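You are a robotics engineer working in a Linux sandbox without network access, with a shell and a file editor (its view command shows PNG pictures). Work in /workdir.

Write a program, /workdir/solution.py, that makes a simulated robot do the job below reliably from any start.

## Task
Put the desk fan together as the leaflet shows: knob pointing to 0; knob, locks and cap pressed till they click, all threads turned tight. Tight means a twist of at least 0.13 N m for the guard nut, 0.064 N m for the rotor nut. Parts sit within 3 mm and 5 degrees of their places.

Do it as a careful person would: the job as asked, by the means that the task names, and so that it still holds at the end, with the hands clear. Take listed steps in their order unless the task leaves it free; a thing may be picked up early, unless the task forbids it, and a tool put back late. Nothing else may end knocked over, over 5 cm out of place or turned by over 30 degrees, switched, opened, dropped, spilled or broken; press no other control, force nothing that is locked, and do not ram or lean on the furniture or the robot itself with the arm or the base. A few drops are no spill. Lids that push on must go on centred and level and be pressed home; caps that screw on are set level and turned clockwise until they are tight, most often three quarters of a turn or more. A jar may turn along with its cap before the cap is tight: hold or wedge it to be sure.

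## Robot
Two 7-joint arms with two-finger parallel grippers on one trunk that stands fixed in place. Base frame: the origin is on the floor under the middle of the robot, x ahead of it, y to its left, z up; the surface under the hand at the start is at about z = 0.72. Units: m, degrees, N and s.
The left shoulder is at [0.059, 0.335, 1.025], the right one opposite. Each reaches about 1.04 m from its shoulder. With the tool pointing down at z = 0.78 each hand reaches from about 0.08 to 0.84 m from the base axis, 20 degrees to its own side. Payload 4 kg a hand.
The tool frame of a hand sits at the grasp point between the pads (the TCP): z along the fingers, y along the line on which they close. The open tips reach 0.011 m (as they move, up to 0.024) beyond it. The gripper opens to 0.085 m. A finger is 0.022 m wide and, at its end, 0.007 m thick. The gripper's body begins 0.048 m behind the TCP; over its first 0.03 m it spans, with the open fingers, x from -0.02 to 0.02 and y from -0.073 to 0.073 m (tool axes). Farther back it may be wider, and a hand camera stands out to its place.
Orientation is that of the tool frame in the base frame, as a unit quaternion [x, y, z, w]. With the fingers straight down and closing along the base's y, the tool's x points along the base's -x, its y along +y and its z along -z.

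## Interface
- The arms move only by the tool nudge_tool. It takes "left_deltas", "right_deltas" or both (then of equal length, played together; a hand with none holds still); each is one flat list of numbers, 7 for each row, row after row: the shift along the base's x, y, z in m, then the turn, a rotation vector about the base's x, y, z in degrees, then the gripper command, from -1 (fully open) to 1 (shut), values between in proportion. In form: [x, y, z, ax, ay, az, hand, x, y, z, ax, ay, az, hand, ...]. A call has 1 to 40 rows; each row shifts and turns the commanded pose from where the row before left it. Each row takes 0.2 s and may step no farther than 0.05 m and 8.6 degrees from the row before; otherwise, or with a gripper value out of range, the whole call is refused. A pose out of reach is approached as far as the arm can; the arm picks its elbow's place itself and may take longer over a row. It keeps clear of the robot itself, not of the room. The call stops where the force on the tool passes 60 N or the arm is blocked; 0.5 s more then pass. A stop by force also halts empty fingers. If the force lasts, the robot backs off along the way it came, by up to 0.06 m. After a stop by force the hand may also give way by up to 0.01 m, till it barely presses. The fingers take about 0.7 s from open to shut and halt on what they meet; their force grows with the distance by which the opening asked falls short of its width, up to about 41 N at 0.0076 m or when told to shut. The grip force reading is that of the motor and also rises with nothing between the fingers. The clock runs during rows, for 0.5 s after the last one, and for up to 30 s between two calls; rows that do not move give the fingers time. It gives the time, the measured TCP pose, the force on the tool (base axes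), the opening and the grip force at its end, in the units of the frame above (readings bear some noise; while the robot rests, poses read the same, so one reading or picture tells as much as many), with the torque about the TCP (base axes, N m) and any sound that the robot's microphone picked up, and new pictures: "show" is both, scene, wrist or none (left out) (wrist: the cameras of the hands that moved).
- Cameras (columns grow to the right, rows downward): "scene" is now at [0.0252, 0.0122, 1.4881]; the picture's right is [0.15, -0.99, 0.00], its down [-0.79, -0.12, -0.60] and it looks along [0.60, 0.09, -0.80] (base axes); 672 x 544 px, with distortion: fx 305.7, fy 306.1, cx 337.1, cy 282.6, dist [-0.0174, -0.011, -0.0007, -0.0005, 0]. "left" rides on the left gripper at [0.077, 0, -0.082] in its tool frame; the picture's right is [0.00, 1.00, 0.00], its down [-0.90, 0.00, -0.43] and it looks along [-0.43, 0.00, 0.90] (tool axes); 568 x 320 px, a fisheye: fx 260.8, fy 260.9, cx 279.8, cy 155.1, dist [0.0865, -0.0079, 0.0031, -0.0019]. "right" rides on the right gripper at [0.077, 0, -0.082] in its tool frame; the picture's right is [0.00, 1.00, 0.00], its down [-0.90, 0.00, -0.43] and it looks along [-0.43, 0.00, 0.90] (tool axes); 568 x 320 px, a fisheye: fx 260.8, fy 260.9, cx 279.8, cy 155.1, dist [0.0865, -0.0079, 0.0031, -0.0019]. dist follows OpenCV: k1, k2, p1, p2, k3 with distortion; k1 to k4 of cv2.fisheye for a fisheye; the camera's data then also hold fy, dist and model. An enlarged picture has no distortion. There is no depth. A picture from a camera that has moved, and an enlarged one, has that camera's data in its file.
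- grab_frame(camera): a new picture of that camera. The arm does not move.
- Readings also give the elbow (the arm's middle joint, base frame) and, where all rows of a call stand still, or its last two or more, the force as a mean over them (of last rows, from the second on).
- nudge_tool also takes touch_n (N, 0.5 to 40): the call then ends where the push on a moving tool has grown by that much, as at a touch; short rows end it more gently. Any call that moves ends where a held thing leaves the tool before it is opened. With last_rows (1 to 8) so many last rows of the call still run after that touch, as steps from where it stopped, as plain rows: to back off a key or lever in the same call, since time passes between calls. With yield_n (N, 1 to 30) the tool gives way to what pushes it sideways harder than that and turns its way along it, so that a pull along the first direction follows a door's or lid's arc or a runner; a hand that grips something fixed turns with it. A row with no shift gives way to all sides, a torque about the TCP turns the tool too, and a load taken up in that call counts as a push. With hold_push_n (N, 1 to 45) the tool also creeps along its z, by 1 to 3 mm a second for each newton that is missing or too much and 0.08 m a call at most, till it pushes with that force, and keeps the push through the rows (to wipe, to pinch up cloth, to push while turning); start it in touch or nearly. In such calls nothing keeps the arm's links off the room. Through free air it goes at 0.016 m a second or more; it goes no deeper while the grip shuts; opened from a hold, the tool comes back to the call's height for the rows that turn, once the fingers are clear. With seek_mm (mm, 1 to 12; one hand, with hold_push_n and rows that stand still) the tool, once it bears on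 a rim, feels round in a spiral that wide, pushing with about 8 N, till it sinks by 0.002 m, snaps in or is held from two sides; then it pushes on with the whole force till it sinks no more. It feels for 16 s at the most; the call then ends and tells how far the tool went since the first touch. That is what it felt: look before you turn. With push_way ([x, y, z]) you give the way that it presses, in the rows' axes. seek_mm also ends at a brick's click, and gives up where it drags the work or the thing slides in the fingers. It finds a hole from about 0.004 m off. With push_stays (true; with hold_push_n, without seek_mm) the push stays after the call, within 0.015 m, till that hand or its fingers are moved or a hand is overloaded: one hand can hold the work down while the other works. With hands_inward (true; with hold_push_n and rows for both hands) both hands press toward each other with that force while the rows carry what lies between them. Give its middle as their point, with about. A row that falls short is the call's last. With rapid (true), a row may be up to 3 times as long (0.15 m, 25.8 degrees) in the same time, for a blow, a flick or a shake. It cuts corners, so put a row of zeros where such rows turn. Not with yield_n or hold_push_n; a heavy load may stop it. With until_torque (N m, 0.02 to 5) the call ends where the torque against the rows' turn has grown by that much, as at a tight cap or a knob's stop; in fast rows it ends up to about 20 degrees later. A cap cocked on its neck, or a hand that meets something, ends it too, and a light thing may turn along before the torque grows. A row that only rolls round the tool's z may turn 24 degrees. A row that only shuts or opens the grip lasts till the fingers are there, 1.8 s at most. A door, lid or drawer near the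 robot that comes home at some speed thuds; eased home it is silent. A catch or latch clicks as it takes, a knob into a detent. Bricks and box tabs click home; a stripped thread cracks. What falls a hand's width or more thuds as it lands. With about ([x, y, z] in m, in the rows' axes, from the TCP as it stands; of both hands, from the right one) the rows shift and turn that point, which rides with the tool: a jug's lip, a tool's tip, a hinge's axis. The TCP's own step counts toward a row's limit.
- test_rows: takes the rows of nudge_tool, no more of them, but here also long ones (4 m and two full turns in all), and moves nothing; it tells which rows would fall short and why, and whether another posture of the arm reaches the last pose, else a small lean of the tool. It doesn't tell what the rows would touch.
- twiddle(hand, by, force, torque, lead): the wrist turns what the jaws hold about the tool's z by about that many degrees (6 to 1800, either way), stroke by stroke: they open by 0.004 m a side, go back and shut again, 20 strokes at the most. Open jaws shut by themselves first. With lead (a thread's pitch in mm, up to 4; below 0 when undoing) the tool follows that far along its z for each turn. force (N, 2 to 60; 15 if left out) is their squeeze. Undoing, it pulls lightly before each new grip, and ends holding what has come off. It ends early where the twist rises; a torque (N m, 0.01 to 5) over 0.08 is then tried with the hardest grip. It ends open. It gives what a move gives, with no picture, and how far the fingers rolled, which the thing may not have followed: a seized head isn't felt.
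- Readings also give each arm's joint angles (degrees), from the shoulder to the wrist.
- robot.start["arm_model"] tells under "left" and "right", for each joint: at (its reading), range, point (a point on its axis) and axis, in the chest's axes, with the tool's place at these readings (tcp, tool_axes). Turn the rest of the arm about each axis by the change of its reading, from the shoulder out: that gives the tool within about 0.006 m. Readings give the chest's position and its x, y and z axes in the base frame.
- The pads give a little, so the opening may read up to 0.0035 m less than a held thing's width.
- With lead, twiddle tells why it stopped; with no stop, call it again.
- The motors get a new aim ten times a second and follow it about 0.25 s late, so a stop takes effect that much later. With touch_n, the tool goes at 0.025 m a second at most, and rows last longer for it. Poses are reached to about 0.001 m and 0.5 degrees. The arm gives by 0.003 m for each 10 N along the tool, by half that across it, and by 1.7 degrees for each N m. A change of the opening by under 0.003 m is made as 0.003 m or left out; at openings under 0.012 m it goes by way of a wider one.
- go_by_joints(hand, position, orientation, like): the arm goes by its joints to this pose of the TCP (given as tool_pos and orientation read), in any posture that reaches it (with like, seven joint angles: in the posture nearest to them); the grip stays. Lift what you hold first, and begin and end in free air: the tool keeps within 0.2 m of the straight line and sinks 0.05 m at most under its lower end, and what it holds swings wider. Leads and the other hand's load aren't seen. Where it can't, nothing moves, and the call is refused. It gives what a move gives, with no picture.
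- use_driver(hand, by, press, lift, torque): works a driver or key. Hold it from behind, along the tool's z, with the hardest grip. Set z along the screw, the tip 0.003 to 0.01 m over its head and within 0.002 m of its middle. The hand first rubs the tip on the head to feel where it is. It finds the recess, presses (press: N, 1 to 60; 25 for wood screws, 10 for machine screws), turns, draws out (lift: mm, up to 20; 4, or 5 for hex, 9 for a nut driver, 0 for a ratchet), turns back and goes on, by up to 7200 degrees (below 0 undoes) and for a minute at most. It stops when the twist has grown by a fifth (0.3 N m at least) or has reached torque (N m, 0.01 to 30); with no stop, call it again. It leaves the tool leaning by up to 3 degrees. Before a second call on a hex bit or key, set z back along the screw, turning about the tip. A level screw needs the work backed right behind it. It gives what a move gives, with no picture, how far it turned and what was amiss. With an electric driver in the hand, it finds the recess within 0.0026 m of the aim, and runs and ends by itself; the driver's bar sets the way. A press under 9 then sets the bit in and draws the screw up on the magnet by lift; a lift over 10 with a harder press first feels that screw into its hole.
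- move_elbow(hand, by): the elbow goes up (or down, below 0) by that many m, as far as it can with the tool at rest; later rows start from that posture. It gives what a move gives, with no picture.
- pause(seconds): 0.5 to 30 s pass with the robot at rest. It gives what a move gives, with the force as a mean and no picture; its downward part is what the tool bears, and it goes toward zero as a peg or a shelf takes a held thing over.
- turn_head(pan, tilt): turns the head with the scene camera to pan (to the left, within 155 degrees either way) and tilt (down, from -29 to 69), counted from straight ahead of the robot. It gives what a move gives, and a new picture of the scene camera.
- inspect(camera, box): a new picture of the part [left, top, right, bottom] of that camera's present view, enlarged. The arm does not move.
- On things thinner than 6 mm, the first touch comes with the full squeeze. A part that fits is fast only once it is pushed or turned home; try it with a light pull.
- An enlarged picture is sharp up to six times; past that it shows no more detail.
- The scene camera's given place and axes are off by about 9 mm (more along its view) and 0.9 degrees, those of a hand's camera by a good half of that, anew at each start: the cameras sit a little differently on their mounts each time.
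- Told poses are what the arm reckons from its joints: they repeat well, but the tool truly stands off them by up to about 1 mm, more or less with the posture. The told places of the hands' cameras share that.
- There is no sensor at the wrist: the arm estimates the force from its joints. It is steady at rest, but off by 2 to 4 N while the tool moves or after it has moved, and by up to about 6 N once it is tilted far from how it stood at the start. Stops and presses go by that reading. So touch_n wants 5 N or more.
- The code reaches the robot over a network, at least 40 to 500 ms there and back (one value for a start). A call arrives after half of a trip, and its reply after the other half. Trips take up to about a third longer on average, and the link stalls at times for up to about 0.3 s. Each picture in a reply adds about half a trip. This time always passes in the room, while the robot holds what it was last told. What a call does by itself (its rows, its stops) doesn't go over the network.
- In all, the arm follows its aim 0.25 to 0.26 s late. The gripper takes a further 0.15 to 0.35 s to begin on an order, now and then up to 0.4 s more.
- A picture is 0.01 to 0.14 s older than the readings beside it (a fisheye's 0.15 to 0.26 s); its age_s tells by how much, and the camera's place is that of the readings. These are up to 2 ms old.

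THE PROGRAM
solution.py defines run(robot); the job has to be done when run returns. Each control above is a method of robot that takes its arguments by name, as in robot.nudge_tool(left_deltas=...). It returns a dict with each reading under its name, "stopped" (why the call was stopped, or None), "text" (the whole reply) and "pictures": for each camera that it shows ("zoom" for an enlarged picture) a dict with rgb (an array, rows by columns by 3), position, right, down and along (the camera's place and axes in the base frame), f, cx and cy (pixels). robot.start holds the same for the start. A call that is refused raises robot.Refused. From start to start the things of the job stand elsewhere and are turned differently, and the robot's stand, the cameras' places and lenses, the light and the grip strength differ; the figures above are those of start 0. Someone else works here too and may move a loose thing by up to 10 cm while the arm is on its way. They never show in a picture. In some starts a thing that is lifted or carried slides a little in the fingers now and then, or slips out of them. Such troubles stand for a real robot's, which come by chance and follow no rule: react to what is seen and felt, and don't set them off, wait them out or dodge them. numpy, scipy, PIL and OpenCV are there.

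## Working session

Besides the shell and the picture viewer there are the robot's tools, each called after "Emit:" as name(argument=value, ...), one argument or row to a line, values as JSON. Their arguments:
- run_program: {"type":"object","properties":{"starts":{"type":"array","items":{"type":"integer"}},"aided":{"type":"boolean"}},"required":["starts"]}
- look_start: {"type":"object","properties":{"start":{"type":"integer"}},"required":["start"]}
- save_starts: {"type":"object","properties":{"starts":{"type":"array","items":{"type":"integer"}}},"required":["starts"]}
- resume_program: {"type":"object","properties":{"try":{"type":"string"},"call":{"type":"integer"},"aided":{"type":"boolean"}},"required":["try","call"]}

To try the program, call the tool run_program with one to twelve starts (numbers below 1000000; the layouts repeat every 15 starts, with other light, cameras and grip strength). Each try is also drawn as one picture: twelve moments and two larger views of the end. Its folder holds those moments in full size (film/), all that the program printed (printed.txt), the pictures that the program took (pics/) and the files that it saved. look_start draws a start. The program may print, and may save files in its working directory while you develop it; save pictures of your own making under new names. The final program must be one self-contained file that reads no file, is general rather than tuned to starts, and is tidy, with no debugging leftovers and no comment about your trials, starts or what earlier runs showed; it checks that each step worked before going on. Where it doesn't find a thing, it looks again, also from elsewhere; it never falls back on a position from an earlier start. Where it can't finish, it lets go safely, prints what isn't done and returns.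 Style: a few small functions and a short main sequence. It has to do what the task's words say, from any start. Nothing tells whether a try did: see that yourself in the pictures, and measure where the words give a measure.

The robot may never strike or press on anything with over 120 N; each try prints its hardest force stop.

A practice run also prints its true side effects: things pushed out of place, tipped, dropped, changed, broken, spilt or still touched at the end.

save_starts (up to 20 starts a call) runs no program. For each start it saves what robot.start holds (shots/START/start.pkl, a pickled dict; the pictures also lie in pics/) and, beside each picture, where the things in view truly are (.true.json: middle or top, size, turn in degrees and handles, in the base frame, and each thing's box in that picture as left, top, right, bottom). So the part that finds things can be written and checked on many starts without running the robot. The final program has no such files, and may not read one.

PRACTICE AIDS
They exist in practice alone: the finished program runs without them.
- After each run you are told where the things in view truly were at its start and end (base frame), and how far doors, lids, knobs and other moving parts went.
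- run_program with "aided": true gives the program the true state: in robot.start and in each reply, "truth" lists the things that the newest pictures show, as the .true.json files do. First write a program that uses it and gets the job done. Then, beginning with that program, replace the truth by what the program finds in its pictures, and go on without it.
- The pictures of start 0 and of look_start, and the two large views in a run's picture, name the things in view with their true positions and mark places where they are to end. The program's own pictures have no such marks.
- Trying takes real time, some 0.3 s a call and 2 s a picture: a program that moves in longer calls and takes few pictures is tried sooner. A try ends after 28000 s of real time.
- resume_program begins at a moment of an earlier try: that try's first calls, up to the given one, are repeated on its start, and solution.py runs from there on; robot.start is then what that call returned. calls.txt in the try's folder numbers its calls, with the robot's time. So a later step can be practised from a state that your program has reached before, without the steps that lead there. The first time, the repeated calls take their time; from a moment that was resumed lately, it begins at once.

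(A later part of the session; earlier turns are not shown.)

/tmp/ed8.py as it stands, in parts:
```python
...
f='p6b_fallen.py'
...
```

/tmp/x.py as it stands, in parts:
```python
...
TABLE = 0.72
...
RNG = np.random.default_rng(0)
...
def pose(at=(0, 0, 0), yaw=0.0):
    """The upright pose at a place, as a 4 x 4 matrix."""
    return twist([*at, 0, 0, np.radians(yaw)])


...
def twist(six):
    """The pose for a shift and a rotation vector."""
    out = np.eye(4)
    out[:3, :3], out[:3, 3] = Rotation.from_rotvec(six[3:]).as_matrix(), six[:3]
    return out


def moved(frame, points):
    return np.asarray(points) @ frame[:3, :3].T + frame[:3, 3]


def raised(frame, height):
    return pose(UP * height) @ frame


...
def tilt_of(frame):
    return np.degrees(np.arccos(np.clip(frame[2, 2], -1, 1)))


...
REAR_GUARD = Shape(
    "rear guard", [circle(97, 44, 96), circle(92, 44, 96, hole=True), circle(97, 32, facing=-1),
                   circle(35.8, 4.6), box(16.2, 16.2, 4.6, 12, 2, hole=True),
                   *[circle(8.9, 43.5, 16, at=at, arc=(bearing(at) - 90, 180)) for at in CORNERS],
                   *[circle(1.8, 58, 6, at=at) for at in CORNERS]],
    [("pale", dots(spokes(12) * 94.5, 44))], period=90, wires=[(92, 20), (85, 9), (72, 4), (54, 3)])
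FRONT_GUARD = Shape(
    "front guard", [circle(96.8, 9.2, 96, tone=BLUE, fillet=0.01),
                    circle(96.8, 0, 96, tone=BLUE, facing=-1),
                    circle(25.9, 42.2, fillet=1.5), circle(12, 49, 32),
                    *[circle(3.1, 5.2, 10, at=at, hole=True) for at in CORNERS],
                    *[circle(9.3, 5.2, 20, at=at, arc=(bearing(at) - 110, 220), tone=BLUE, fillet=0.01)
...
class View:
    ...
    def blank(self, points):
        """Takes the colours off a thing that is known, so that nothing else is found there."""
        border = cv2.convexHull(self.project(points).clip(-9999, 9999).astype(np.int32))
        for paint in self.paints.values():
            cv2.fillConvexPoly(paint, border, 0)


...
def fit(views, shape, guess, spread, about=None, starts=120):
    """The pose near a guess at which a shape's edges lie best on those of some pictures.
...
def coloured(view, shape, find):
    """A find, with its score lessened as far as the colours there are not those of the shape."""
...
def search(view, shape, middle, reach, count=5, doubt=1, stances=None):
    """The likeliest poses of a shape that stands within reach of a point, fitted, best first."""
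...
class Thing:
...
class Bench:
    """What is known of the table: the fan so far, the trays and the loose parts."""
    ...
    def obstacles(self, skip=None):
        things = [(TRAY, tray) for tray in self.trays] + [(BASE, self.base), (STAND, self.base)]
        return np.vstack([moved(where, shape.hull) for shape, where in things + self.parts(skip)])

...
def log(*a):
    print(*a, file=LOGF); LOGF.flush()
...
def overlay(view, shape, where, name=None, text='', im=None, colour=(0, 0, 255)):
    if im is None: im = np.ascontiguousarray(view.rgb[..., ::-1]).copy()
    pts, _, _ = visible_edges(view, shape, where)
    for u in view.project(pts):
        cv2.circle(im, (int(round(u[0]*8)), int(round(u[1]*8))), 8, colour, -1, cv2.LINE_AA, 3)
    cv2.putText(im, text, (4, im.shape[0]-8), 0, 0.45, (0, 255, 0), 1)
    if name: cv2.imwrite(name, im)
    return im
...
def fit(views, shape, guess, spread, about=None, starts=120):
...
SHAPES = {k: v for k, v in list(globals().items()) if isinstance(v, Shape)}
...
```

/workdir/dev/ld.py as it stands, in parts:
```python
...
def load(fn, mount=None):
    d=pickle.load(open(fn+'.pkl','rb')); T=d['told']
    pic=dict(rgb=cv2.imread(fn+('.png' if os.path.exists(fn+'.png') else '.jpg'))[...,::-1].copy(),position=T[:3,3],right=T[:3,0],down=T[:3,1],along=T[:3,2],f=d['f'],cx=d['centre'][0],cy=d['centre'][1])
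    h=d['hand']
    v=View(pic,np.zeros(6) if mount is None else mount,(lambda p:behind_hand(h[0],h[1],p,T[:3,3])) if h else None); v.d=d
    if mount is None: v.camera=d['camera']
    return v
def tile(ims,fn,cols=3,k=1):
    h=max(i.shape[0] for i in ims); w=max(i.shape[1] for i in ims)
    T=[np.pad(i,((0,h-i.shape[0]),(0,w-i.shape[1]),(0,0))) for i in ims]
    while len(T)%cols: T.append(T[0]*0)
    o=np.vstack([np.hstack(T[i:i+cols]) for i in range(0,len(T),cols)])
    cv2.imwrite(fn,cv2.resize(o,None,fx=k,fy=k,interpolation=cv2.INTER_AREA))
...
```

Emit:
run_program(
  starts=[306,307,308,309,310,311,312,313],
  aided=true,
)

```text
start 306: the program ran to its end; ended at 971 s after 339 calls; force stops 0; side effects: none; picture: runs/042_start306/film.png
truly, at the start (base frame, m): desk fan base middle [0.564, 0.043, 0.798], turned -77.0 degrees; rear fan guard middle [0.498, 0.299, 0.753], turned -86.0 degrees; fan rotor middle [0.693, 0.349, 0.737], turned -41.0 degrees; front fan guard middle [0.494, -0.229, 0.748], turned -89.0 degrees; speed knob middle [0.728, -0.155, 0.732], turned 0.0 degrees; guard nut middle [0.658, 0.223, 0.731], turned -86.0 degrees; rotor nut middle [0.732, 0.229, 0.732], turned -86.0 degrees; guard lock middle [0.626, -0.232, 0.731], turned 68.0 degrees; guard lock middle [0.635, -0.272, 0.731], turned -20.0 degrees; guard lock middle [0.674, -0.202, 0.731], turned 163.0 degrees; guard lock middle [0.644, -0.306, 0.731], turned -89.0 degrees; centre cap middle [0.74, -0.256, 0.73], turned -121.0 degrees; rotor draining tray middle [0.586, 0.305, 0.726], turned -86.0 degrees; guard draining tray middle [0.582, -0.227, 0.726], turned -89.0 degrees
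truly, at the end (base frame, m): desk fan base middle [0.564, 0.043, 0.798], turned -77.0 degrees; rear fan guard middle [0.603, 0.052, 0.849], turned -77.0 degrees; fan rotor middle [0.603, 0.052, 0.855], turned -78.0 degrees; front fan guard middle [0.491, -0.039, 0.815], turned -53.0 degrees; speed knob middle [0.484, 0.025, 0.757], turned -77.0 degrees; guard nut middle [0.603, 0.052, 0.832], turned 157.0 degrees; rotor nut middle [0.603, 0.052, 0.876], turned -108.0 degrees; guard lock middle [0.626, -0.232, 0.731], turned 68.0 degrees; guard lock middle [0.635, -0.272, 0.731], turned -20.0 degrees; guard lock middle [0.674, -0.202, 0.731], turned 163.0 degrees; guard lock middle [0.644, -0.306, 0.731], turned -89.0 degrees; centre cap middle [0.74, -0.256, 0.73], turned -121.0 degrees; cabinet top panel middle [0.484, -0.765, 0.74], turned -94.0 degrees; right pink door pivot pin middle [0.658, 0.749, 0.866], slid to -0.0 (shut 0.0, open 0.008); rotor draining tray middle [0.586, 0.305, 0.726], turned -86.0 degrees
truly, parts that move: right pink door pivot pin slides from 0 (shut) to 8 (open) mm: -0 at the start, -0 to -0 on the way, -0 at the end; right orange cabinet door turns from 0 (shut) to 150 (open) degrees: 0 at the start, 0 to 0 on the way, 0 at the end
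Trying again: the rotor nut is not where it was.
Trying again: the part slipped out of the fingers.
DROP front guard 325 [([64, -129, 95], 59)]

start 307: the program ran to its end; ended at 948 s after 301 calls; force stops 0; side effects: df front on the floor; picture: runs/042_start307/film.png
truly, at the start (base frame, m): desk fan base middle [0.61, 0.042, 0.798], turned 178.0 degrees; rear fan guard middle [0.541, 0.307, 0.753], turned -90.0 degrees; fan rotor middle [0.739, 0.343, 0.737], turned -45.0 degrees; front fan guard middle [0.578, -0.217, 0.748], turned 2.0 degrees; speed knob middle [0.776, -0.155, 0.732], turned -116.0 degrees; guard nut middle [0.694, 0.22, 0.731], turned -90.0 degrees; rotor nut middle [0.769, 0.22, 0.732], turned -90.0 degrees; guard lock middle [0.7, -0.139, 0.731], turned -90.0 degrees; guard lock middle [0.727, -0.205, 0.731], turned 66.0 degrees; guard lock middle [0.717, -0.351, 0.727], turned -55.0 degrees; guard lock middle [0.7, -0.301, 0.731], turned -90.0 degrees; centre cap middle [0.784, -0.294, 0.73], turned -156.0 degrees; guard draining tray middle [0.64, -0.22, 0.726], turned -90.0 degrees; rotor draining tray middle [0.629, 0.308, 0.726], turned -90.0 degrees
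truly, at the end (base frame, m): desk fan base middle [0.611, 0.043, 0.798], turned 178.0 degrees; rear fan guard middle [0.609, 0.003, 0.849], turned -92.0 degrees; fan rotor middle [0.609, 0.003, 0.855], turned -92.0 degrees; front fan guard middle [0.547, 0.181, 0.024], turned 44.0 degrees; speed knob middle [0.614, 0.125, 0.757], turned 178.0 degrees; guard nut middle [0.609, 0.003, 0.832], turned -58.0 degrees; rotor nut middle [0.609, 0.003, 0.876], turned -77.0 degrees; guard lock middle [0.715, -0.145, 0.731], turned -112.0 degrees; guard lock middle [0.751, -0.213, 0.731], turned 79.0 degrees; guard lock middle [0.717, -0.351, 0.727], turned -55.0 degrees; guard lock middle [0.7, -0.301, 0.731], turned -90.0 degrees; centre cap middle [0.784, -0.294, 0.73], turned -156.0 degrees; cabinet top panel middle [0.534, -0.765, 0.74], turned -94.0 degrees; right pink door pivot pin middle [0.708, 0.749, 0.866], slid to -0.0 (shut 0.0, open 0.008); rotor draining tray middle [0.629, 0.308, 0.726], turned -90.0 degrees
truly, parts that move: right pink door pivot pin slides from 0 (shut) to 8 (open) mm: -0 at the start, -0 to -0 on the way, -0 at the end; right orange cabinet door turns from 0 (shut) to 150 (open) degrees: 0 at the start, 0 to 0 on the way, 0 at the end
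DROP front guard 264 [([-51, 203, 37], 4)]
DROP front guard 289 [([68, -176, -696], 180)]

start 308: the program ran to its end; ended at 823 s after 287 calls; force stops 0; side effects: none; picture: runs/042_start308/film.png
truly, at the start (base frame, m): desk fan base middle [0.546, -0.06, 0.798], turned -10.0 degrees; rear fan guard middle [0.503, 0.202, 0.753], turned -87.0 degrees; fan rotor middle [0.698, 0.248, 0.737], turned -42.0 degrees; front fan guard middle [0.502, -0.32, 0.748], turned -90.0 degrees; speed knob middle [0.736, -0.294, 0.732], turned -35.0 degrees; guard nut middle [0.66, 0.123, 0.731], turned -87.0 degrees; rotor nut middle [0.735, 0.127, 0.732], turned -87.0 degrees; guard lock middle [0.625, -0.453, 0.727], turned -113.0 degrees; guard lock middle [0.692, -0.246, 0.731], turned 41.0 degrees; guard lock middle [0.621, -0.314, 0.731], turned -87.0 degrees; guard lock middle [0.626, -0.366, 0.731], turned -46.0 degrees; centre cap middle [0.761, -0.382, 0.73], turned -54.0 degrees; rotor draining tray middle [0.59, 0.207, 0.726], turned -87.0 degrees; guard draining tray middle [0.59, -0.32, 0.726], turned -90.0 degrees
truly, at the end (base frame, m): desk fan base middle [0.545, -0.059, 0.798], turned -9.0 degrees; rear fan guard middle [0.551, -0.019, 0.849], turned -99.0 degrees; fan rotor middle [0.551, -0.02, 0.855], turned -99.0 degrees; front fan guard middle [0.51, 0.11, 0.819], turned -70.0 degrees; speed knob middle [0.532, -0.14, 0.757], turned -9.0 degrees; guard nut middle [0.551, -0.019, 0.832], turned -78.0 degrees; rotor nut middle [0.551, -0.019, 0.876], turned -82.0 degrees; guard lock middle [0.625, -0.453, 0.727], turned -113.0 degrees; guard lock middle [0.692, -0.246, 0.731], turned 41.0 degrees; guard lock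 middle [0.621, -0.314, 0.731], turned -87.0 degrees; guard lock middle [0.626, -0.366, 0.731], turned -46.0 degrees; centre cap middle [0.761, -0.382, 0.73], turned -54.0 degrees; right pink door pivot pin middle [0.658, 0.649, 0.866], slid to -0.0 (shut 0.0, open 0.008); right pink door handle screw middle [0.691, 0.633, 0.884], turned to 0.0 degrees (shut 0.0, open 720.0); guard draining tray middle [0.59, -0.32, 0.726], turned -90.0 degrees
truly, parts that move: right pink door pivot pin slides from 0 (shut) to 8 (open) mm: -0 at the start, -0 to -0 on the way, -0 at the end; right pink door handle screw turns from 0 (shut) to 720 (open) degrees: 0 at the start, 0 to 0 on the way, 0 at the end
DROP front guard 275 [([-61, 121, 99], 58)]

start 309: the program ran to its end; ended at 802 s after 275 calls; force stops 0; side effects: none; picture: runs/042_start309/film.png
truly, at the start (base frame, m): desk fan base middle [0.562, 0.027, 0.798], turned -102.0 degrees; rear fan guard middle [0.43, 0.267, 0.753], turned -89.0 degrees; fan rotor middle [0.627, 0.306, 0.737], turned -44.0 degrees; front fan guard middle [0.457, -0.264, 0.748], turned -93.0 degrees; speed knob middle [0.682, -0.232, 0.732], turned -93.0 degrees; guard nut middle [0.584, 0.182, 0.731], turned -89.0 degrees; rotor nut middle [0.659, 0.184, 0.732], turned -89.0 degrees; guard lock middle [0.609, -0.192, 0.731], turned -93.0 degrees; guard lock middle [0.583, -0.269, 0.731], turned -81.0 degrees; guard lock middle [0.661, -0.268, 0.731], turned 65.0 degrees; guard lock middle [0.586, -0.222, 0.731], turned -170.0 degrees; centre cap middle [0.706, -0.358, 0.73], turned -144.0 degrees; rotor draining tray middle [0.518, 0.269, 0.726], turned -89.0 degrees; guard draining tray middle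 [0.545, -0.269, 0.726], turned -93.0 degrees
truly, at the end (base frame, m): desk fan base middle [0.562, 0.029, 0.798], turned -103.0 degrees; rear fan guard middle [0.601, 0.02, 0.849], turned -102.0 degrees; fan rotor middle [0.601, 0.02, 0.855], turned -102.0 degrees; front fan guard middle [0.525, -0.271, 0.748], turned 93.0 degrees; speed knob middle [0.482, 0.047, 0.757], turned -104.0 degrees; guard nut middle [0.601, 0.02, 0.832], turned 161.0 degrees; rotor nut middle [0.601, 0.02, 0.876], turned -72.0 degrees; guard lock middle [0.609, -0.194, 0.731], turned -93.0 degrees; guard lock middle [0.582, -0.27, 0.731], turned -81.0 degrees; guard lock middle [0.661, -0.268, 0.731], turned 65.0 degrees; guard lock middle [0.61, -0.231, 0.731], turned 157.0 degrees; centre cap middle [0.706, -0.359, 0.73], turned -144.0 degrees; right pink door pivot pin middle [0.608, 0.699, 0.866], slid to -0.0 (shut 0.0, open 0.008); right pink door handle screw middle [0.641, 0.683, 0.884], turned to 0.0 degrees (shut 0.0, open 720.0); rotor draining tray middle [0.518, 0.269, 0.726], turned -89.0 degrees; guard draining tray middle [0.544, -0.269, 0.726], turned -93.0 degrees
truly, parts that move: right pink door pivot pin slides from 0 (shut) to 8 (open) mm: -0 at the start, -0 to -0 on the way, -0 at the end; right pink door handle screw turns from 0 (shut) to 720 (open) degrees: 0 at the start, 0 to 0 on the way, 0 at the end
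DROP front guard 263 [([300, -12, 28], 180)]

start 310: the program ran to its end; ended at 883 s after 326 calls; force stops 0; side effects: none; picture: runs/042_start310/film.png
truly, at the start (base frame, m): desk fan base middle [0.607, -0.009, 0.798], turned 94.0 degrees; rear fan guard middle [0.552, 0.22, 0.753], turned -90.0 degrees; fan rotor middle [0.75, 0.255, 0.737], turned -45.0 degrees; front fan guard middle [0.562, -0.322, 0.748], turned -92.0 degrees; speed knob middle [0.785, -0.316, 0.732], turned -119.0 degrees; guard nut middle [0.705, 0.132, 0.731], turned -90.0 degrees; rotor nut middle [0.78, 0.132, 0.732], turned -90.0 degrees; guard lock middle [0.691, -0.268, 0.731], turned 169.0 degrees; guard lock middle [0.723, -0.316, 0.731], turned 123.0 degrees; guard lock middle [0.731, -0.245, 0.731], turned -96.0 degrees; guard lock middle [0.695, -0.426, 0.731], turned -122.0 degrees; centre cap middle [0.788, -0.413, 0.73], turned 51.0 degrees; guard draining tray middle [0.65, -0.325, 0.726], turned -92.0 degrees; rotor draining tray middle [0.64, 0.22, 0.726], turned -90.0 degrees
truly, at the end (base frame, m): desk fan base middle [0.605, -0.009, 0.798], turned 94.0 degrees; rear fan guard middle [0.566, -0.011, 0.849], turned -86.0 degrees; fan rotor middle [0.565, -0.011, 0.855], turned -86.0 degrees; front fan guard middle [0.496, -0.051, 0.88], turned -87.0 degrees; speed knob middle [0.687, -0.003, 0.757], turned 94.0 degrees; guard nut middle [0.565, -0.011, 0.832], turned -61.0 degrees; rotor nut middle [0.565, -0.011, 0.876], turned -68.0 degrees; guard lock middle [0.691, -0.268, 0.731], turned 169.0 degrees; guard lock middle [0.723, -0.316, 0.731], turned 123.0 degrees; guard lock middle [0.731, -0.245, 0.731], turned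 -96.0 degrees; guard lock middle [0.695, -0.426, 0.731], turned -122.0 degrees; centre cap middle [0.788, -0.413, 0.73], turned 51.0 degrees
truly, parts that move: right orange cabinet door turns from 0 (shut) to 150 (open) degrees: 0 at the start, 0 to 0 on the way, 0 at the end
Trying again: the knob does not sit right.
DROP front guard 312 [([-36, 70, 160], 14)]

start 311: the program ran to its end; ended at 838 s after 288 calls; force stops 0; side effects: none; picture: runs/042_start311/film.png
truly, at the start (base frame, m): desk fan base middle [0.486, 0.007, 0.798], turned -136.0 degrees; rear fan guard middle [0.502, 0.27, 0.753], turned -90.0 degrees; fan rotor middle [0.7, 0.305, 0.737], turned -45.0 degrees; front fan guard middle [0.502, -0.27, 0.748], turned -90.0 degrees; speed knob middle [0.724, -0.186, 0.732], turned -72.0 degrees; guard nut middle [0.655, 0.182, 0.731], turned -90.0 degrees; rotor nut middle [0.73, 0.182, 0.732], turned -90.0 degrees; guard lock middle [0.581, -0.405, 0.727], turned -100.0 degrees; guard lock middle [0.67, -0.251, 0.731], turned 56.0 degrees; guard lock middle [0.66, -0.378, 0.731], turned 95.0 degrees; guard lock middle [0.65, -0.351, 0.731], turned -90.0 degrees; centre cap middle [0.725, -0.31, 0.73], turned -90.0 degrees; guard draining tray middle [0.59, -0.27, 0.726], turned -90.0 degrees; rotor draining tray middle [0.59, 0.27, 0.726], turned -90.0 degrees
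truly, at the end (base frame, m): desk fan base middle [0.486, 0.007, 0.798], turned -138.0 degrees; rear fan guard middle [0.513, -0.022, 0.849], turned -137.0 degrees; fan rotor middle [0.513, -0.022, 0.855], turned -137.0 degrees; front fan guard middle [0.527, -0.178, 0.816], turned -91.0 degrees; speed knob middle [0.431, 0.068, 0.757], turned -137.0 degrees; guard nut middle [0.513, -0.022, 0.832], turned -70.0 degrees; rotor nut middle [0.513, -0.022, 0.876], turned -77.0 degrees; guard lock middle [0.581, -0.405, 0.727], turned -100.0 degrees; guard lock middle [0.67, -0.251, 0.731], turned 56.0 degrees; guard lock middle [0.66, -0.378, 0.731], turned 95.0 degrees; guard lock middle [0.65, -0.351, 0.731], turned -90.0 degrees; centre cap middle [0.725, -0.31, 0.73], turned -90.0 degrees; right pink door pivot pin middle [0.658, 0.7, 0.866], slid to -0.0 (shut 0.0, open 0.008); cabinet top panel middle [0.484, -0.815, 0.74], turned -94.0 degrees; guard draining tray middle [0.59, -0.27, 0.726], turned -90.0 degrees; rotor draining tray middle [0.59, 0.27, 0.726], turned -90.0 degrees
truly, parts that move: right pink door pivot pin slides from 0 (shut) to 8 (open) mm: -0 at the start, -0 to -0 on the way, -0 at the end; left pink door pivot pin slides from 0 (shut) to 8 (open) mm: -0 at the start, -0 to -0 on the way, -0 at the end
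DROP front guard 276 [([94, 125, 96], 55)]

start 312: the program ran to its end; ended at 814 s after 273 calls; force stops 0; side effects: df front on the floor; picture: runs/042_start312/film.png
truly, at the start (base frame, m): desk fan base middle [0.591, 0.096, 0.798], turned 113.0 degrees; rear fan guard middle [0.53, 0.375, 0.753], turned -91.0 degrees; fan rotor middle [0.729, 0.408, 0.737], turned -46.0 degrees; front fan guard middle [0.552, -0.17, 0.748], turned -90.0 degrees; speed knob middle [0.693, -0.078, 0.732], turned 127.0 degrees; guard nut middle [0.683, 0.285, 0.731], turned -91.0 degrees; rotor nut middle [0.758, 0.284, 0.732], turned -91.0 degrees; guard lock middle [0.737, -0.088, 0.731], turned -148.0 degrees; guard lock middle [0.737, -0.135, 0.731], turned 133.0 degrees; guard lock middle [0.759, -0.168, 0.731], turned -84.0 degrees; guard lock middle [0.724, -0.275, 0.731], turned -67.0 degrees; centre cap middle [0.731, -0.214, 0.73], turned 170.0 degrees; rotor draining tray middle [0.618, 0.374, 0.726], turned -91.0 degrees; guard draining tray middle [0.64, -0.17, 0.726], turned -90.0 degrees
truly, at the end (base frame, m): desk fan base middle [0.589, 0.096, 0.798], turned 113.0 degrees; rear fan guard middle [0.552, 0.081, 0.849], turned -157.0 degrees; fan rotor middle [0.552, 0.08, 0.855], turned -67.0 degrees; front fan guard middle [0.362, -0.014, 0.025], turned -74.0 degrees; speed knob middle [0.665, 0.129, 0.757], turned 112.0 degrees; guard nut middle [0.552, 0.081, 0.832], turned -43.0 degrees; rotor nut middle [0.552, 0.081, 0.876], turned -82.0 degrees; guard lock middle [0.737, -0.088, 0.731], turned -148.0 degrees; guard lock middle [0.737, -0.135, 0.731], turned 133.0 degrees; guard lock middle [0.759, -0.168,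 0.731], turned -84.0 degrees; guard lock middle [0.724, -0.275, 0.731], turned -67.0 degrees; centre cap middle [0.731, -0.214, 0.73], turned 170.0 degrees; cabinet top panel middle [0.534, -0.715, 0.74], turned -94.0 degrees; rotor draining tray middle [0.618, 0.374, 0.726], turned -91.0 degrees
truly, parts that move: right pink door pivot pin slides from 0 (shut) to 8 (open) mm: -0 at the start, -0 to -0 on the way, -0 at the end
DROP front guard 259 [([-12, 212, -695], 180)]

start 313: the program ran to its end; ended at 862 s after 287 calls; force stops 0; side effects: none; picture: runs/042_start313/film.png
truly, at the start (base frame, m): desk fan base middle [0.604, 0.079, 0.798], turned 0.0 degrees; rear fan guard middle [0.484, 0.372, 0.753], turned -91.0 degrees; fan rotor middle [0.683, 0.402, 0.737], turned -46.0 degrees; front fan guard middle [0.502, -0.17, 0.748], turned -90.0 degrees; speed knob middle [0.734, -0.106, 0.732], turned -130.0 degrees; guard nut middle [0.635, 0.28, 0.731], turned -91.0 degrees; rotor nut middle [0.71, 0.278, 0.732], turned -91.0 degrees; guard lock middle [0.677, -0.105, 0.731], turned 80.0 degrees; guard lock middle [0.674, -0.14, 0.731], turned 52.0 degrees; guard lock middle [0.65, -0.197, 0.731], turned -90.0 degrees; guard lock middle [0.638, -0.267, 0.731], turned -4.0 degrees; centre cap middle [0.707, -0.266, 0.73], turned -96.0 degrees; rotor draining tray middle [0.572, 0.37, 0.726], turned -91.0 degrees; guard draining tray middle [0.59, -0.17, 0.726], turned -90.0 degrees
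truly, at the end (base frame, m): desk fan base middle [0.603, 0.079, 0.798], turned 0.0 degrees; rear fan guard middle [0.603, 0.119, 0.849], turned -90.0 degrees; fan rotor middle [0.603, 0.119, 0.855], turned -90.0 degrees; front fan guard middle [0.544, -0.004, 0.817], turned -109.0 degrees; speed knob middle [0.603, -0.003, 0.757], turned 0.0 degrees; guard nut middle [0.603, 0.119, 0.832], turned 173.0 degrees; rotor nut middle [0.603, 0.119, 0.876], turned -108.0 degrees; guard lock middle [0.677, -0.105, 0.731], turned 80.0 degrees; guard lock middle [0.674, -0.14, 0.731], turned 52.0 degrees; guard lock middle [0.65, -0.197, 0.731], turned -90.0 degrees; guard lock middle [0.638, -0.267, 0.731], turned -4.0 degrees; centre cap middle [0.707, -0.266, 0.73], turned -96.0 degrees; cabinet top panel middle [0.484, -0.715, 0.74], turned -94.0 degrees; rotor draining tray middle [0.572, 0.37, 0.726], turned -91.0 degrees; right pink door pivot pin middle [0.658, 0.799, 0.866], slid to -0.0 (shut 0.0, open 0.008)
truly, parts that move: right pink door pivot pin slides from 0 (shut) to 8 (open) mm: -0 at the start, -0 to -0 on the way, -0 at the end; right orange cabinet door turns from 0 (shut) to 150 (open) degrees: 0 at the start, 0 to 0 on the way, 0 at the end
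Trying again: the front guard is not where it was.
DROP front guard 273 [([-58, -123, 97], 61)]
```

```bash
cd /workdir/runs; python3 - <<'EOF'
import cv2,glob,numpy as np
ims=[]
for r in ['042_start306','042_start308','042_start310','042_start311','042_start313','042_start309','041_start301','041_start303']:
    fs=sorted(glob.glob(r+'/v0*.png'))[-3:]
    print(r,[f[-9:] for f in fs], cv2.imread(fs[0]).shape, glob.glob(r+'/state_drop*'))
    ims.append(cv2.resize(cv2.imread(fs[0]),(380,380)) )
cv2.imwrite('/tmp/m.png',np.vstack([np.hstack(ims[:4]),np.hstack(ims[4:])]))
EOF
```

```text
042_start306 ['v0327.png', 'v0329.png', 'v0333.png'] (568, 568, 3) ['042_start306/state_drop325.pkl']
042_start308 ['v0277.png', 'v0279.png', 'v0281.png'] (568, 568, 3) ['042_start308/state_drop275.pkl']
042_start310 ['v0314.png', 'v0316.png', 'v0320.png'] (568, 568, 3) ['042_start310/state_drop312.pkl']
042_start311 ['v0278.png', 'v0280.png', 'v0282.png'] (568, 568, 3) ['042_start311/state_drop276.pkl']
042_start313 ['v0275.png', 'v0277.png', 'v0281.png'] (568, 568, 3) ['042_start313/state_drop273.pkl']
042_start309 ['v0265.png', 'v0267.png', 'v0269.png'] (568, 568, 3) ['042_start309/state_drop263.pkl']
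041_start301 ['v0174.png', 'v0176.png', 'v0178.png'] (568, 568, 3) ['041_start301/state_drop172.pkl']
041_start303 ['v0155.png', 'v0159.png', 'v0161.png'] (568, 568, 3) ['041_start303/state_drop153.pkl']
```

View /tmp/m.png

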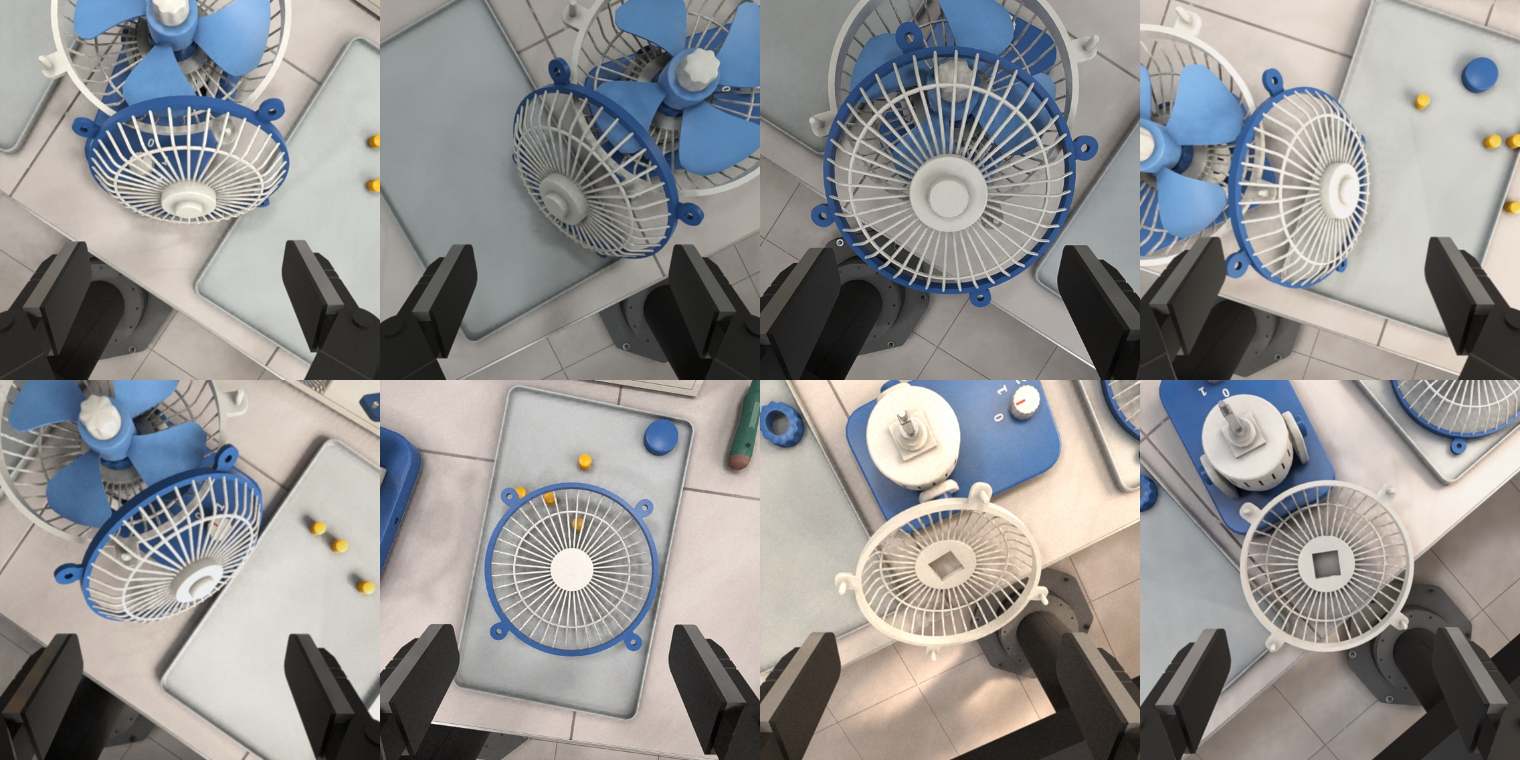

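```bash
cd /workdir/dev; cp -r /workdir/dev /workdir/bak/dev_042; cat ld.py; cat mont.py | head -20; grep -h "^DROP" /workdir/runs/04[12]*/log.txt | cut -c1-420 | sed -n '2p;9p'
```

```text
import glob, pickle, time, os
os.chdir('/tmp')
for _f in sorted(glob.glob('/workdir/dev/p[0-9]*.py'))+['/workdir/dev/harness.py']: exec(open(_f).read())
def load(fn, mount=None):
    d=pickle.load(open(fn+'.pkl','rb')); T=d['told']
    pic=dict(rgb=cv2.imread(fn+('.png' if os.path.exists(fn+'.png') else '.jpg'))[...,::-1].copy(),position=T[:3,3],right=T[:3,0],down=T[:3,1],along=T[:3,2],f=d['f'],cx=d['centre'][0],cy=d['centre'][1])
    h=d['hand']
    v=View(pic,np.zeros(6) if mount is None else mount,(lambda p:behind_hand(h[0],h[1],p,T[:3,3])) if h else None); v.d=d
    if mount is None: v.camera=d['camera']
    return v
def tile(ims,fn,cols=3,k=1):
    h=max(i.shape[0] for i in ims); w=max(i.shape[1] for i in ims)
    T=[np.pad(i,((0,h-i.shape[0]),(0,w-i.shape[1]),(0,0))) for i in ims]
    while len(T)%cols: T.append(T[0]*0)
    o=np.vstack([np.hstack(T[i:i+cols]) for i in range(0,len(T),cols)])
    cv2.imwrite(fn,cv2.resize(o,None,fx=k,fy=k,interpolation=cv2.INTER_AREA))
NAMES={'base':'desk fan base','rear guard':'rear fan guard','front guard':'front fan guard','rotor':'fan rotor','guard nut':'guard nut','rotor nut':'rotor nut','knob':'speed knob','lock':'guard lock','cap':'centre cap'}
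def tune(views, mk, p0, T0, free=(1,1,0,0,0,1), drums=(), slacks=(1.5,1.2,0.9,0.7,0.5,0.35,0.25,0.2,0.2), sig=1.0, fixed=(), nuis=0.15):
    names=list(p0); x=np.array([p0[k] for k in names],float); free=np.array(free,float); x0=x.copy(); n=len(x)
    drums=list(drums) or [(0,0,0)]; sg=np.array([1e-3 if k in fixed else sig for k in names])
    sh=lambda x:Shape('',mk(**dict(zip(names,x))),drums=drums)
    TT=lambda d:T0@twist(d*free*[MM,MM,MM,.01,.01,.01])
    y=np.r_[np.zeros(6),x,np.zeros(3*len(views))]
    TV=lambda y,i:pose(y[6+n+3*i:9+n+3*i]*MM)@TT(y[:6])
    for sl in slacks:
        F=[]; s=sh(y[6:6+n])
        for i,v in enumerate(views):
            s2=Shape('',[s.edges.copy()],drums=drums); s2.edges[:,10]=np.arange(len(s.edges)); idx=visible_edges(v,s2,TV(y,i))[2][:,0].astype(int)
            if len(idx)<3: F.append(None); continue
            P,nr,off,st=edge_candidates(v,s,TV(y,i),3*sl*MM)
            g=max(sl*MM,1.0*np.linalg.norm(P.mean(0)-v.camera[:3,3])/v.focal)
            vo=st/(1+(off/g)**2)**2; k=vo.argmax(1); r=np.arange(len(k))
            F.append(TF(vo.max(1).mean(),P+nr*off[r,k][:,None],nr,vo.max(1),idx))
        def res(y):
            s=sh(y[6:6+n]); out=[]
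            for i,(v,f) in enumerate(zip(views,F)):
                if f is None: continue
                T=TV(y,i)
                e=s.edges[f.index]; eye=moved(inv(T),v.camera[:3,3]); P,wall,face,fil=e[:,:3],e[:,3:6],e[:,6:9],e[:,9:10]
                b=unit(np.cross(np.cross(wall,face),eye-P)); b*=np.sign((b*(wall+face)).sum(1,keepdims=True))
                out.append(((moved(T,P+fil*(b-wall-face))-f.points)*f.normals).sum(1)*1000*np.sqrt(f.weights))
            return np.r_[np.concatenate(out),(y[6:6+n]-x0)*0.2/sg,y[:6]*0.01,y[6+n:]*0.5/nuis]
        r=least_squares(res,y,max_nfev=4); y=r.x
    print(pstr(TT(y[:6])),{k:round(float(a),2) for k,a in zip(names,y[6:6+n])},'score',round(np.mean([f.score for f in F if f]),2),len(F),'nuis',abs(y[6+n:]).max().round(2))
    return sh(y[6:6+n]),TT(y[:6]),F
TF=namedtuple('TF','score points normals weights index')
import sys, cv2, numpy as np
out, cols = sys.argv[1], int(sys.argv[2]); fs=sys.argv[3:]
ims=[cv2.imread(f) for f in fs]
h=max(i.shape[0] for i in ims); w=max(i.shape[1] for i in ims)
T=[]
for f,i in zip(fs,ims):
    t=np.zeros((h,w,3),np.uint8); t[:i.shape[0],:i.shape[1]]=i
    cv2.putText(t,f.split('/')[-1][:-4],(4,14),0,0.45,(0,0,255),1); T.append(t)
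while len(T)%cols: T.append(T[0]*0)
cv2.imwrite(out,np.vstack([np.hstack(T[i:i+cols]) for i in range(0,len(T),cols)]))
DROP rear guard [([-137, 27, 60], 30)] [{'name': 'rear fan guard', 'centre': [0.456, 0.128, 0.78], 'size': [0.194, 0.194, 0.058], 'yaw': -85.0, 'tilt': 30, 'foot_top_z': [0.696, 0.864]}]
DROP front guard [([64, -129, 95], 59)] [{'name': 'front fan guard', 'centre': [0.491, -0.039, 0.815], 'size': [0.194, 0.194, 0.049], 'yaw': -53.0, 'tilt': 59, 'foot_top_z': [0.707, 0.923]}]
```

```bash
cd /workdir/dev; cat > /tmp/t1.py <<'EOF'
exec(open('/workdir/dev/ld.py').read())
import re,sys
def state(fn):
    d=pickle.load(open(fn,'rb')); b=Bench.__new__(Bench); b.__dict__.update(d)
    b.loose=[Thing(SHAPES[k],T) for k,T in d['loose']]; b.mounted=[(SHAPES[k],T) for k,T in d['mounted']]; return b
def propped(bench, view, shape, N=1200):
    stances, top = [], bench.obstacles()[:, 2].max() - TABLE
    for index in range(N):
        turn = pose(yaw=137.5 * index) @ twist([0, 0, 0, 0, 1.25 * np.sqrt(index / N), 0]) @ pose(yaw=index*101)
        stances.append(raised(turn, -moved(turn, shape.hull)[:, 2].min()))
        if index < N/3: stances += [raised(turn, top - d) for d in (0.015,0.04)]
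    t=time.time()
    finds=search(view, shape, bench.base[:3, 3], 0.2, 5, 8, stances)
    t1=time.time()-t
    out=[]
    for f in finds:
        g=max((fit([view], shape, f.pose @ s, (3,3,8,4,4,3), starts=12) for s in shape.stances), key=lambda f:f.score)
        g=fit([view], shape, g.pose, (2,2,4,2,2,2))
        out.append(coloured(view,shape,g))
    print(f'  t {t1:.0f} {time.time()-t:.0f}', [round(float(f.score),2) for f in finds], [round(float(f.score),2) for f in out])
    return sorted(out,key=lambda f:-f.score)
ims=[]
for r in ['042_start306','042_start308','042_start310','042_start311','042_start313','042_start309','041_start301','041_start303']:
    d='/workdir/runs/'+r; b=state(glob.glob(d+'/state_drop*')[-1]); sh=FRONT_GUARD if r<'043' and r>'042' else REAR_GUARD
    t=eval(re.search(r'\[\{.*',[l for l in open(d+'/log.txt') if l.startswith('DROP')][-1]).group())[0]
    for fn in sorted(glob.glob(d+'/v0*.png'))[-3:][::2]:
        v=load(fn[:-4])
        for th in b.loose: v.blank(moved(th.pose,th.shape.hull))
        f=propped(b,v,sh)[0]
        print(r,round(float(f.score),2),np.round((moved(f.pose,sh.middle)-t['centre'])*1000),round(tilt_of(f.pose)),t['tilt'])
        ims.append(overlay(v,sh,f.pose,text=f'{f.score:.2f}'))
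tile(ims,'/tmp/m.png',4,0.6)
EOF
python3 /tmp/t1.py
```

```text
  t 9 10 [0.38, 0.29, 0.29, 0.28, 0.24] [0.65, 0.31, 0.32, 0.32, 0.29]
042_start306 0.65 [-1. -0.  0.] 59 59
  t 10 11 [0.38, 0.28, 0.26, 0.24, 0.15] [0.51, 0.31, 0.35, 0.28, 0.14]
042_start306 0.51 [-1.  1.  0.] 59 59
  t 9 10 [0.32, 0.32, 0.31, 0.23, 0.19] [0.33, 0.64, 0.37, 0.26, 0.21]
042_start308 0.64 [-0.  0.  0.] 59 58
  t 10 11 [0.29, 0.28, 0.25, 0.24, 0.14] [0.59, 0.32, 0.29, 0.28, 0.15]
042_start308 0.59 [ 0. -1.  1.] 59 58
  t 9 11 [0.32, 0.26, 0.26, 0.24, 0.19] [0.34, 0.34, 0.22, 0.34, 0.3]
042_start310 0.34 [-48. -52. -70.] 42 14
  t 10 11 [0.36, 0.31, 0.3, 0.27, 0.13] [0.4, 0.35, 0.39, 0.3, 0.15]
042_start310 0.4 [-19. -93. -85.] 28 14
  t 9 10 [0.38, 0.28, 0.28, 0.25, 0.22] [0.63, 0.32, 0.28, 0.38, 0.27]
042_start311 0.63 [ 1. -0.  2.] 55 55
  t 10 11 [0.33, 0.3, 0.28, 0.19, 0.17] [0.57, 0.37, 0.36, 0.2, 0.21]
042_start311 0.57 [-0. -0.  0.] 55 55
  t 10 11 [0.5, 0.3, 0.25, 0.24, 0.23] [0.63, 0.3, 0.22, 0.27, 0.17]
042_start313 0.63 [1. 0. 0.] 61 61
  t 10 11 [0.49, 0.33, 0.31, 0.28, 0.22] [0.65, 0.32, 0.33, 0.25, 0.21]
042_start313 0.65 [ 1. -0. -0.] 61 61
  t 8 9 [0.28, 0.28, 0.27, 0.2, 0.18] [0.3, 0.27, 0.32, 0.26, 0.21]
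042_start309 0.32 [ 68. 109.  68.] 65 180
  t 10 11 [0.35, 0.27, 0.27, 0.25, 0.18] [0.41, 0.27, 0.32, 0.28, 0.25]
042_start309 0.41 [19. 90. 71.] 67 180
  t 10 12 [0.41, 0.41, 0.36, 0.32, 0.24] [0.69, 0.52, 0.4, 0.3, 0.32]
041_start301 0.69 [-1.  1.  2.] 30 30
  t 10 12 [0.43, 0.39, 0.34, 0.28, 0.22] [0.67, 0.67, 0.35, 0.38, 0.26]
041_start301 0.67 [ 106. -194.   24.] 73 30
  t 11 13 [0.5, 0.37, 0.29, 0.29, 0.25] [0.77, 0.51, 0.32, 0.39, 0.25]
041_start303 0.77 [1. 0. 3.] 11 11
  t 11 12 [0.47, 0.47, 0.43, 0.32, 0.16] [0.79, 0.53, 0.52, 0.33, 0.19]
041_start303 0.79 [-1. -0.  4.] 11 11
```

```bash
cd /workdir/dev; python3 - <<'EOF'
s=open('/tmp/t1.py').read()
a=s.index('def propped'); b=s.index('ims=[]')
s=s[:a]+'''def propped(bench, view, shape, N=900):
    top, finds = bench.obstacles()[:, 2].max() - TABLE, []
    t=time.time()
    for steepest, reach in ((1.25, 0.2), (0.55, 0.1)):
        stances = []
        for share, way, yaw, sag in RNG.random((N, 4)):
            turn = pose(yaw=360 * way) @ twist([0, 0, 0, 0, steepest * np.sqrt(share), 0]) @ pose(yaw=90 * yaw)
            stances.append(raised(turn, top - 0.055 * sag if reach < 0.2 else -moved(turn, shape.hull)[:, 2].min()))
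        finds += search(view, shape, bench.base[:3, 3], reach, 5, 8, stances)
    t1=time.time()-t
    out=[]
    for f in finds:
        g=max((fit([view], shape, f.pose @ s, (3,3,8,4,4,3), starts=12) for s in shape.stances), key=lambda f:f.score)
        g=fit([view], shape, g.pose, (2,2,4,2,2,2))
        out.append(coloured(view,shape,g))
    print(f'  t {t1:.0f} {time.time()-t:.0f}', [round(float(f.score),2) for f in finds], [round(float(f.score),2) for f in out])
    return sorted(out,key=lambda f:-f.score)
'''+s[b:]
s=s.replace("['042_start306','042_start308','042_start310','042_start311','042_start313','042_start309','041_start301','041_start303']","['042_start306','042_start308','042_start310','041_start301']").replace("[-3:][::2]","[-3:]")
open('/tmp/t1.py','w').write(s)
EOF
python3 /tmp/t1.py
```

```text
  t 7 9 [0.55, 0.31, 0.24, 0.24, 0.19, 0.25, 0.24, 0.21, 0.21] [0.65, 0.32, 0.28, 0.29, 0.23, 0.26, 0.31, 0.15, 0.21]
042_start306 0.65 [-1. -0.  0.] 59 59
  t 7 9 [0.35, 0.29, 0.26, 0.2, 0.19, 0.27, 0.19, 0.15, 0.15, 0.13] [0.36, 0.28, 0.09, 0.21, 0.24, 0.24, 0.08, 0.21, 0.15, 0.14]
042_start306 0.36 [ 20. -31.  12.] 63 59
  t 8 10 [0.3, 0.26, 0.23, 0.23, 0.13, 0.21, 0.19, 0.14, 0.14, 0.05] [0.38, 0.31, 0.28, 0.27, 0.14, 0.24, 0.18, 0.19, 0.15, 0.13]
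042_start306 0.38 [ 56. -27.  -2.] 77 59
  t 7 9 [0.39, 0.34, 0.31, 0.28, 0.25, 0.2, 0.18, 0.18, 0.12] [0.64, 0.43, 0.27, 0.33, 0.3, 0.19, 0.18, 0.23, 0.18]
042_start308 0.64 [-0.  0.  0.] 59 58
  t 8 9 [0.32, 0.29, 0.26, 0.26, 0.14, 0.23, 0.21, 0.17, 0.16, 0.16] [0.34, 0.33, 0.31, 0.32, 0.2, 0.27, 0.24, 0.2, 0.16, 0.0]
042_start308 0.34 [ 2. -8. -6.] 66 58
  t 7 10 [0.27, 0.26, 0.23, 0.22, 0.19, 0.24, 0.2, 0.19, 0.14, 0.12] [0.31, 0.27, 0.24, 0.23, 0.18, 0.18, 0.21, 0.23, 0.11, 0.18]
042_start308 0.31 [127. -75.  -3.] 54 58
  t 8 10 [0.32, 0.29, 0.28, 0.25, 0.23, 0.36, 0.27, 0.2, 0.18, 0.12] [0.34, 0.34, 0.34, 0.35, 0.37, 0.91, 0.28, 0.23, 0.19, 0.22]
042_start310 0.91 [-2.  1.  1.] 14 14
  t 7 9 [0.36, 0.28, 0.24, 0.21, 0.19, 0.3, 0.26, 0.25, 0.22, 0.17] [0.42, 0.25, 0.29, 0.35, 0.26, 0.39, 0.26, 0.34, 0.25, 0.19]
042_start310 0.42 [-27.  36. -48.] 65 14
  t 8 10 [0.35, 0.28, 0.24, 0.23, 0.2, 0.33, 0.3, 0.26, 0.2, 0.19] [0.41, 0.32, 0.28, 0.22, 0.18, 0.36, 0.34, 0.3, 0.24, 0.07]
042_start310 0.41 [-57. -61. -82.] 33 14
  t 8 11 [0.55, 0.35, 0.33, 0.31, 0.28, 0.23, 0.18] [0.69, 0.51, 0.37, 0.35, 0.34, 0.22, 0.23]
041_start301 0.69 [-1.  1.  2.] 30 30
  t 8 10 [0.47, 0.41, 0.39, 0.31, 0.29, 0.25, 0.19] [0.57, 0.7, 0.58, 0.36, 0.29, 0.26, 0.22]
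041_start301 0.7 [-1.  1.  2.] 30 30
  t 8 10 [0.67, 0.34, 0.33, 0.32, 0.25, 0.26, 0.18] [0.73, 0.44, 0.33, 0.3, 0.34, 0.27, 0.26]
041_start301 0.73 [-1.  1.  3.] 30 30
```

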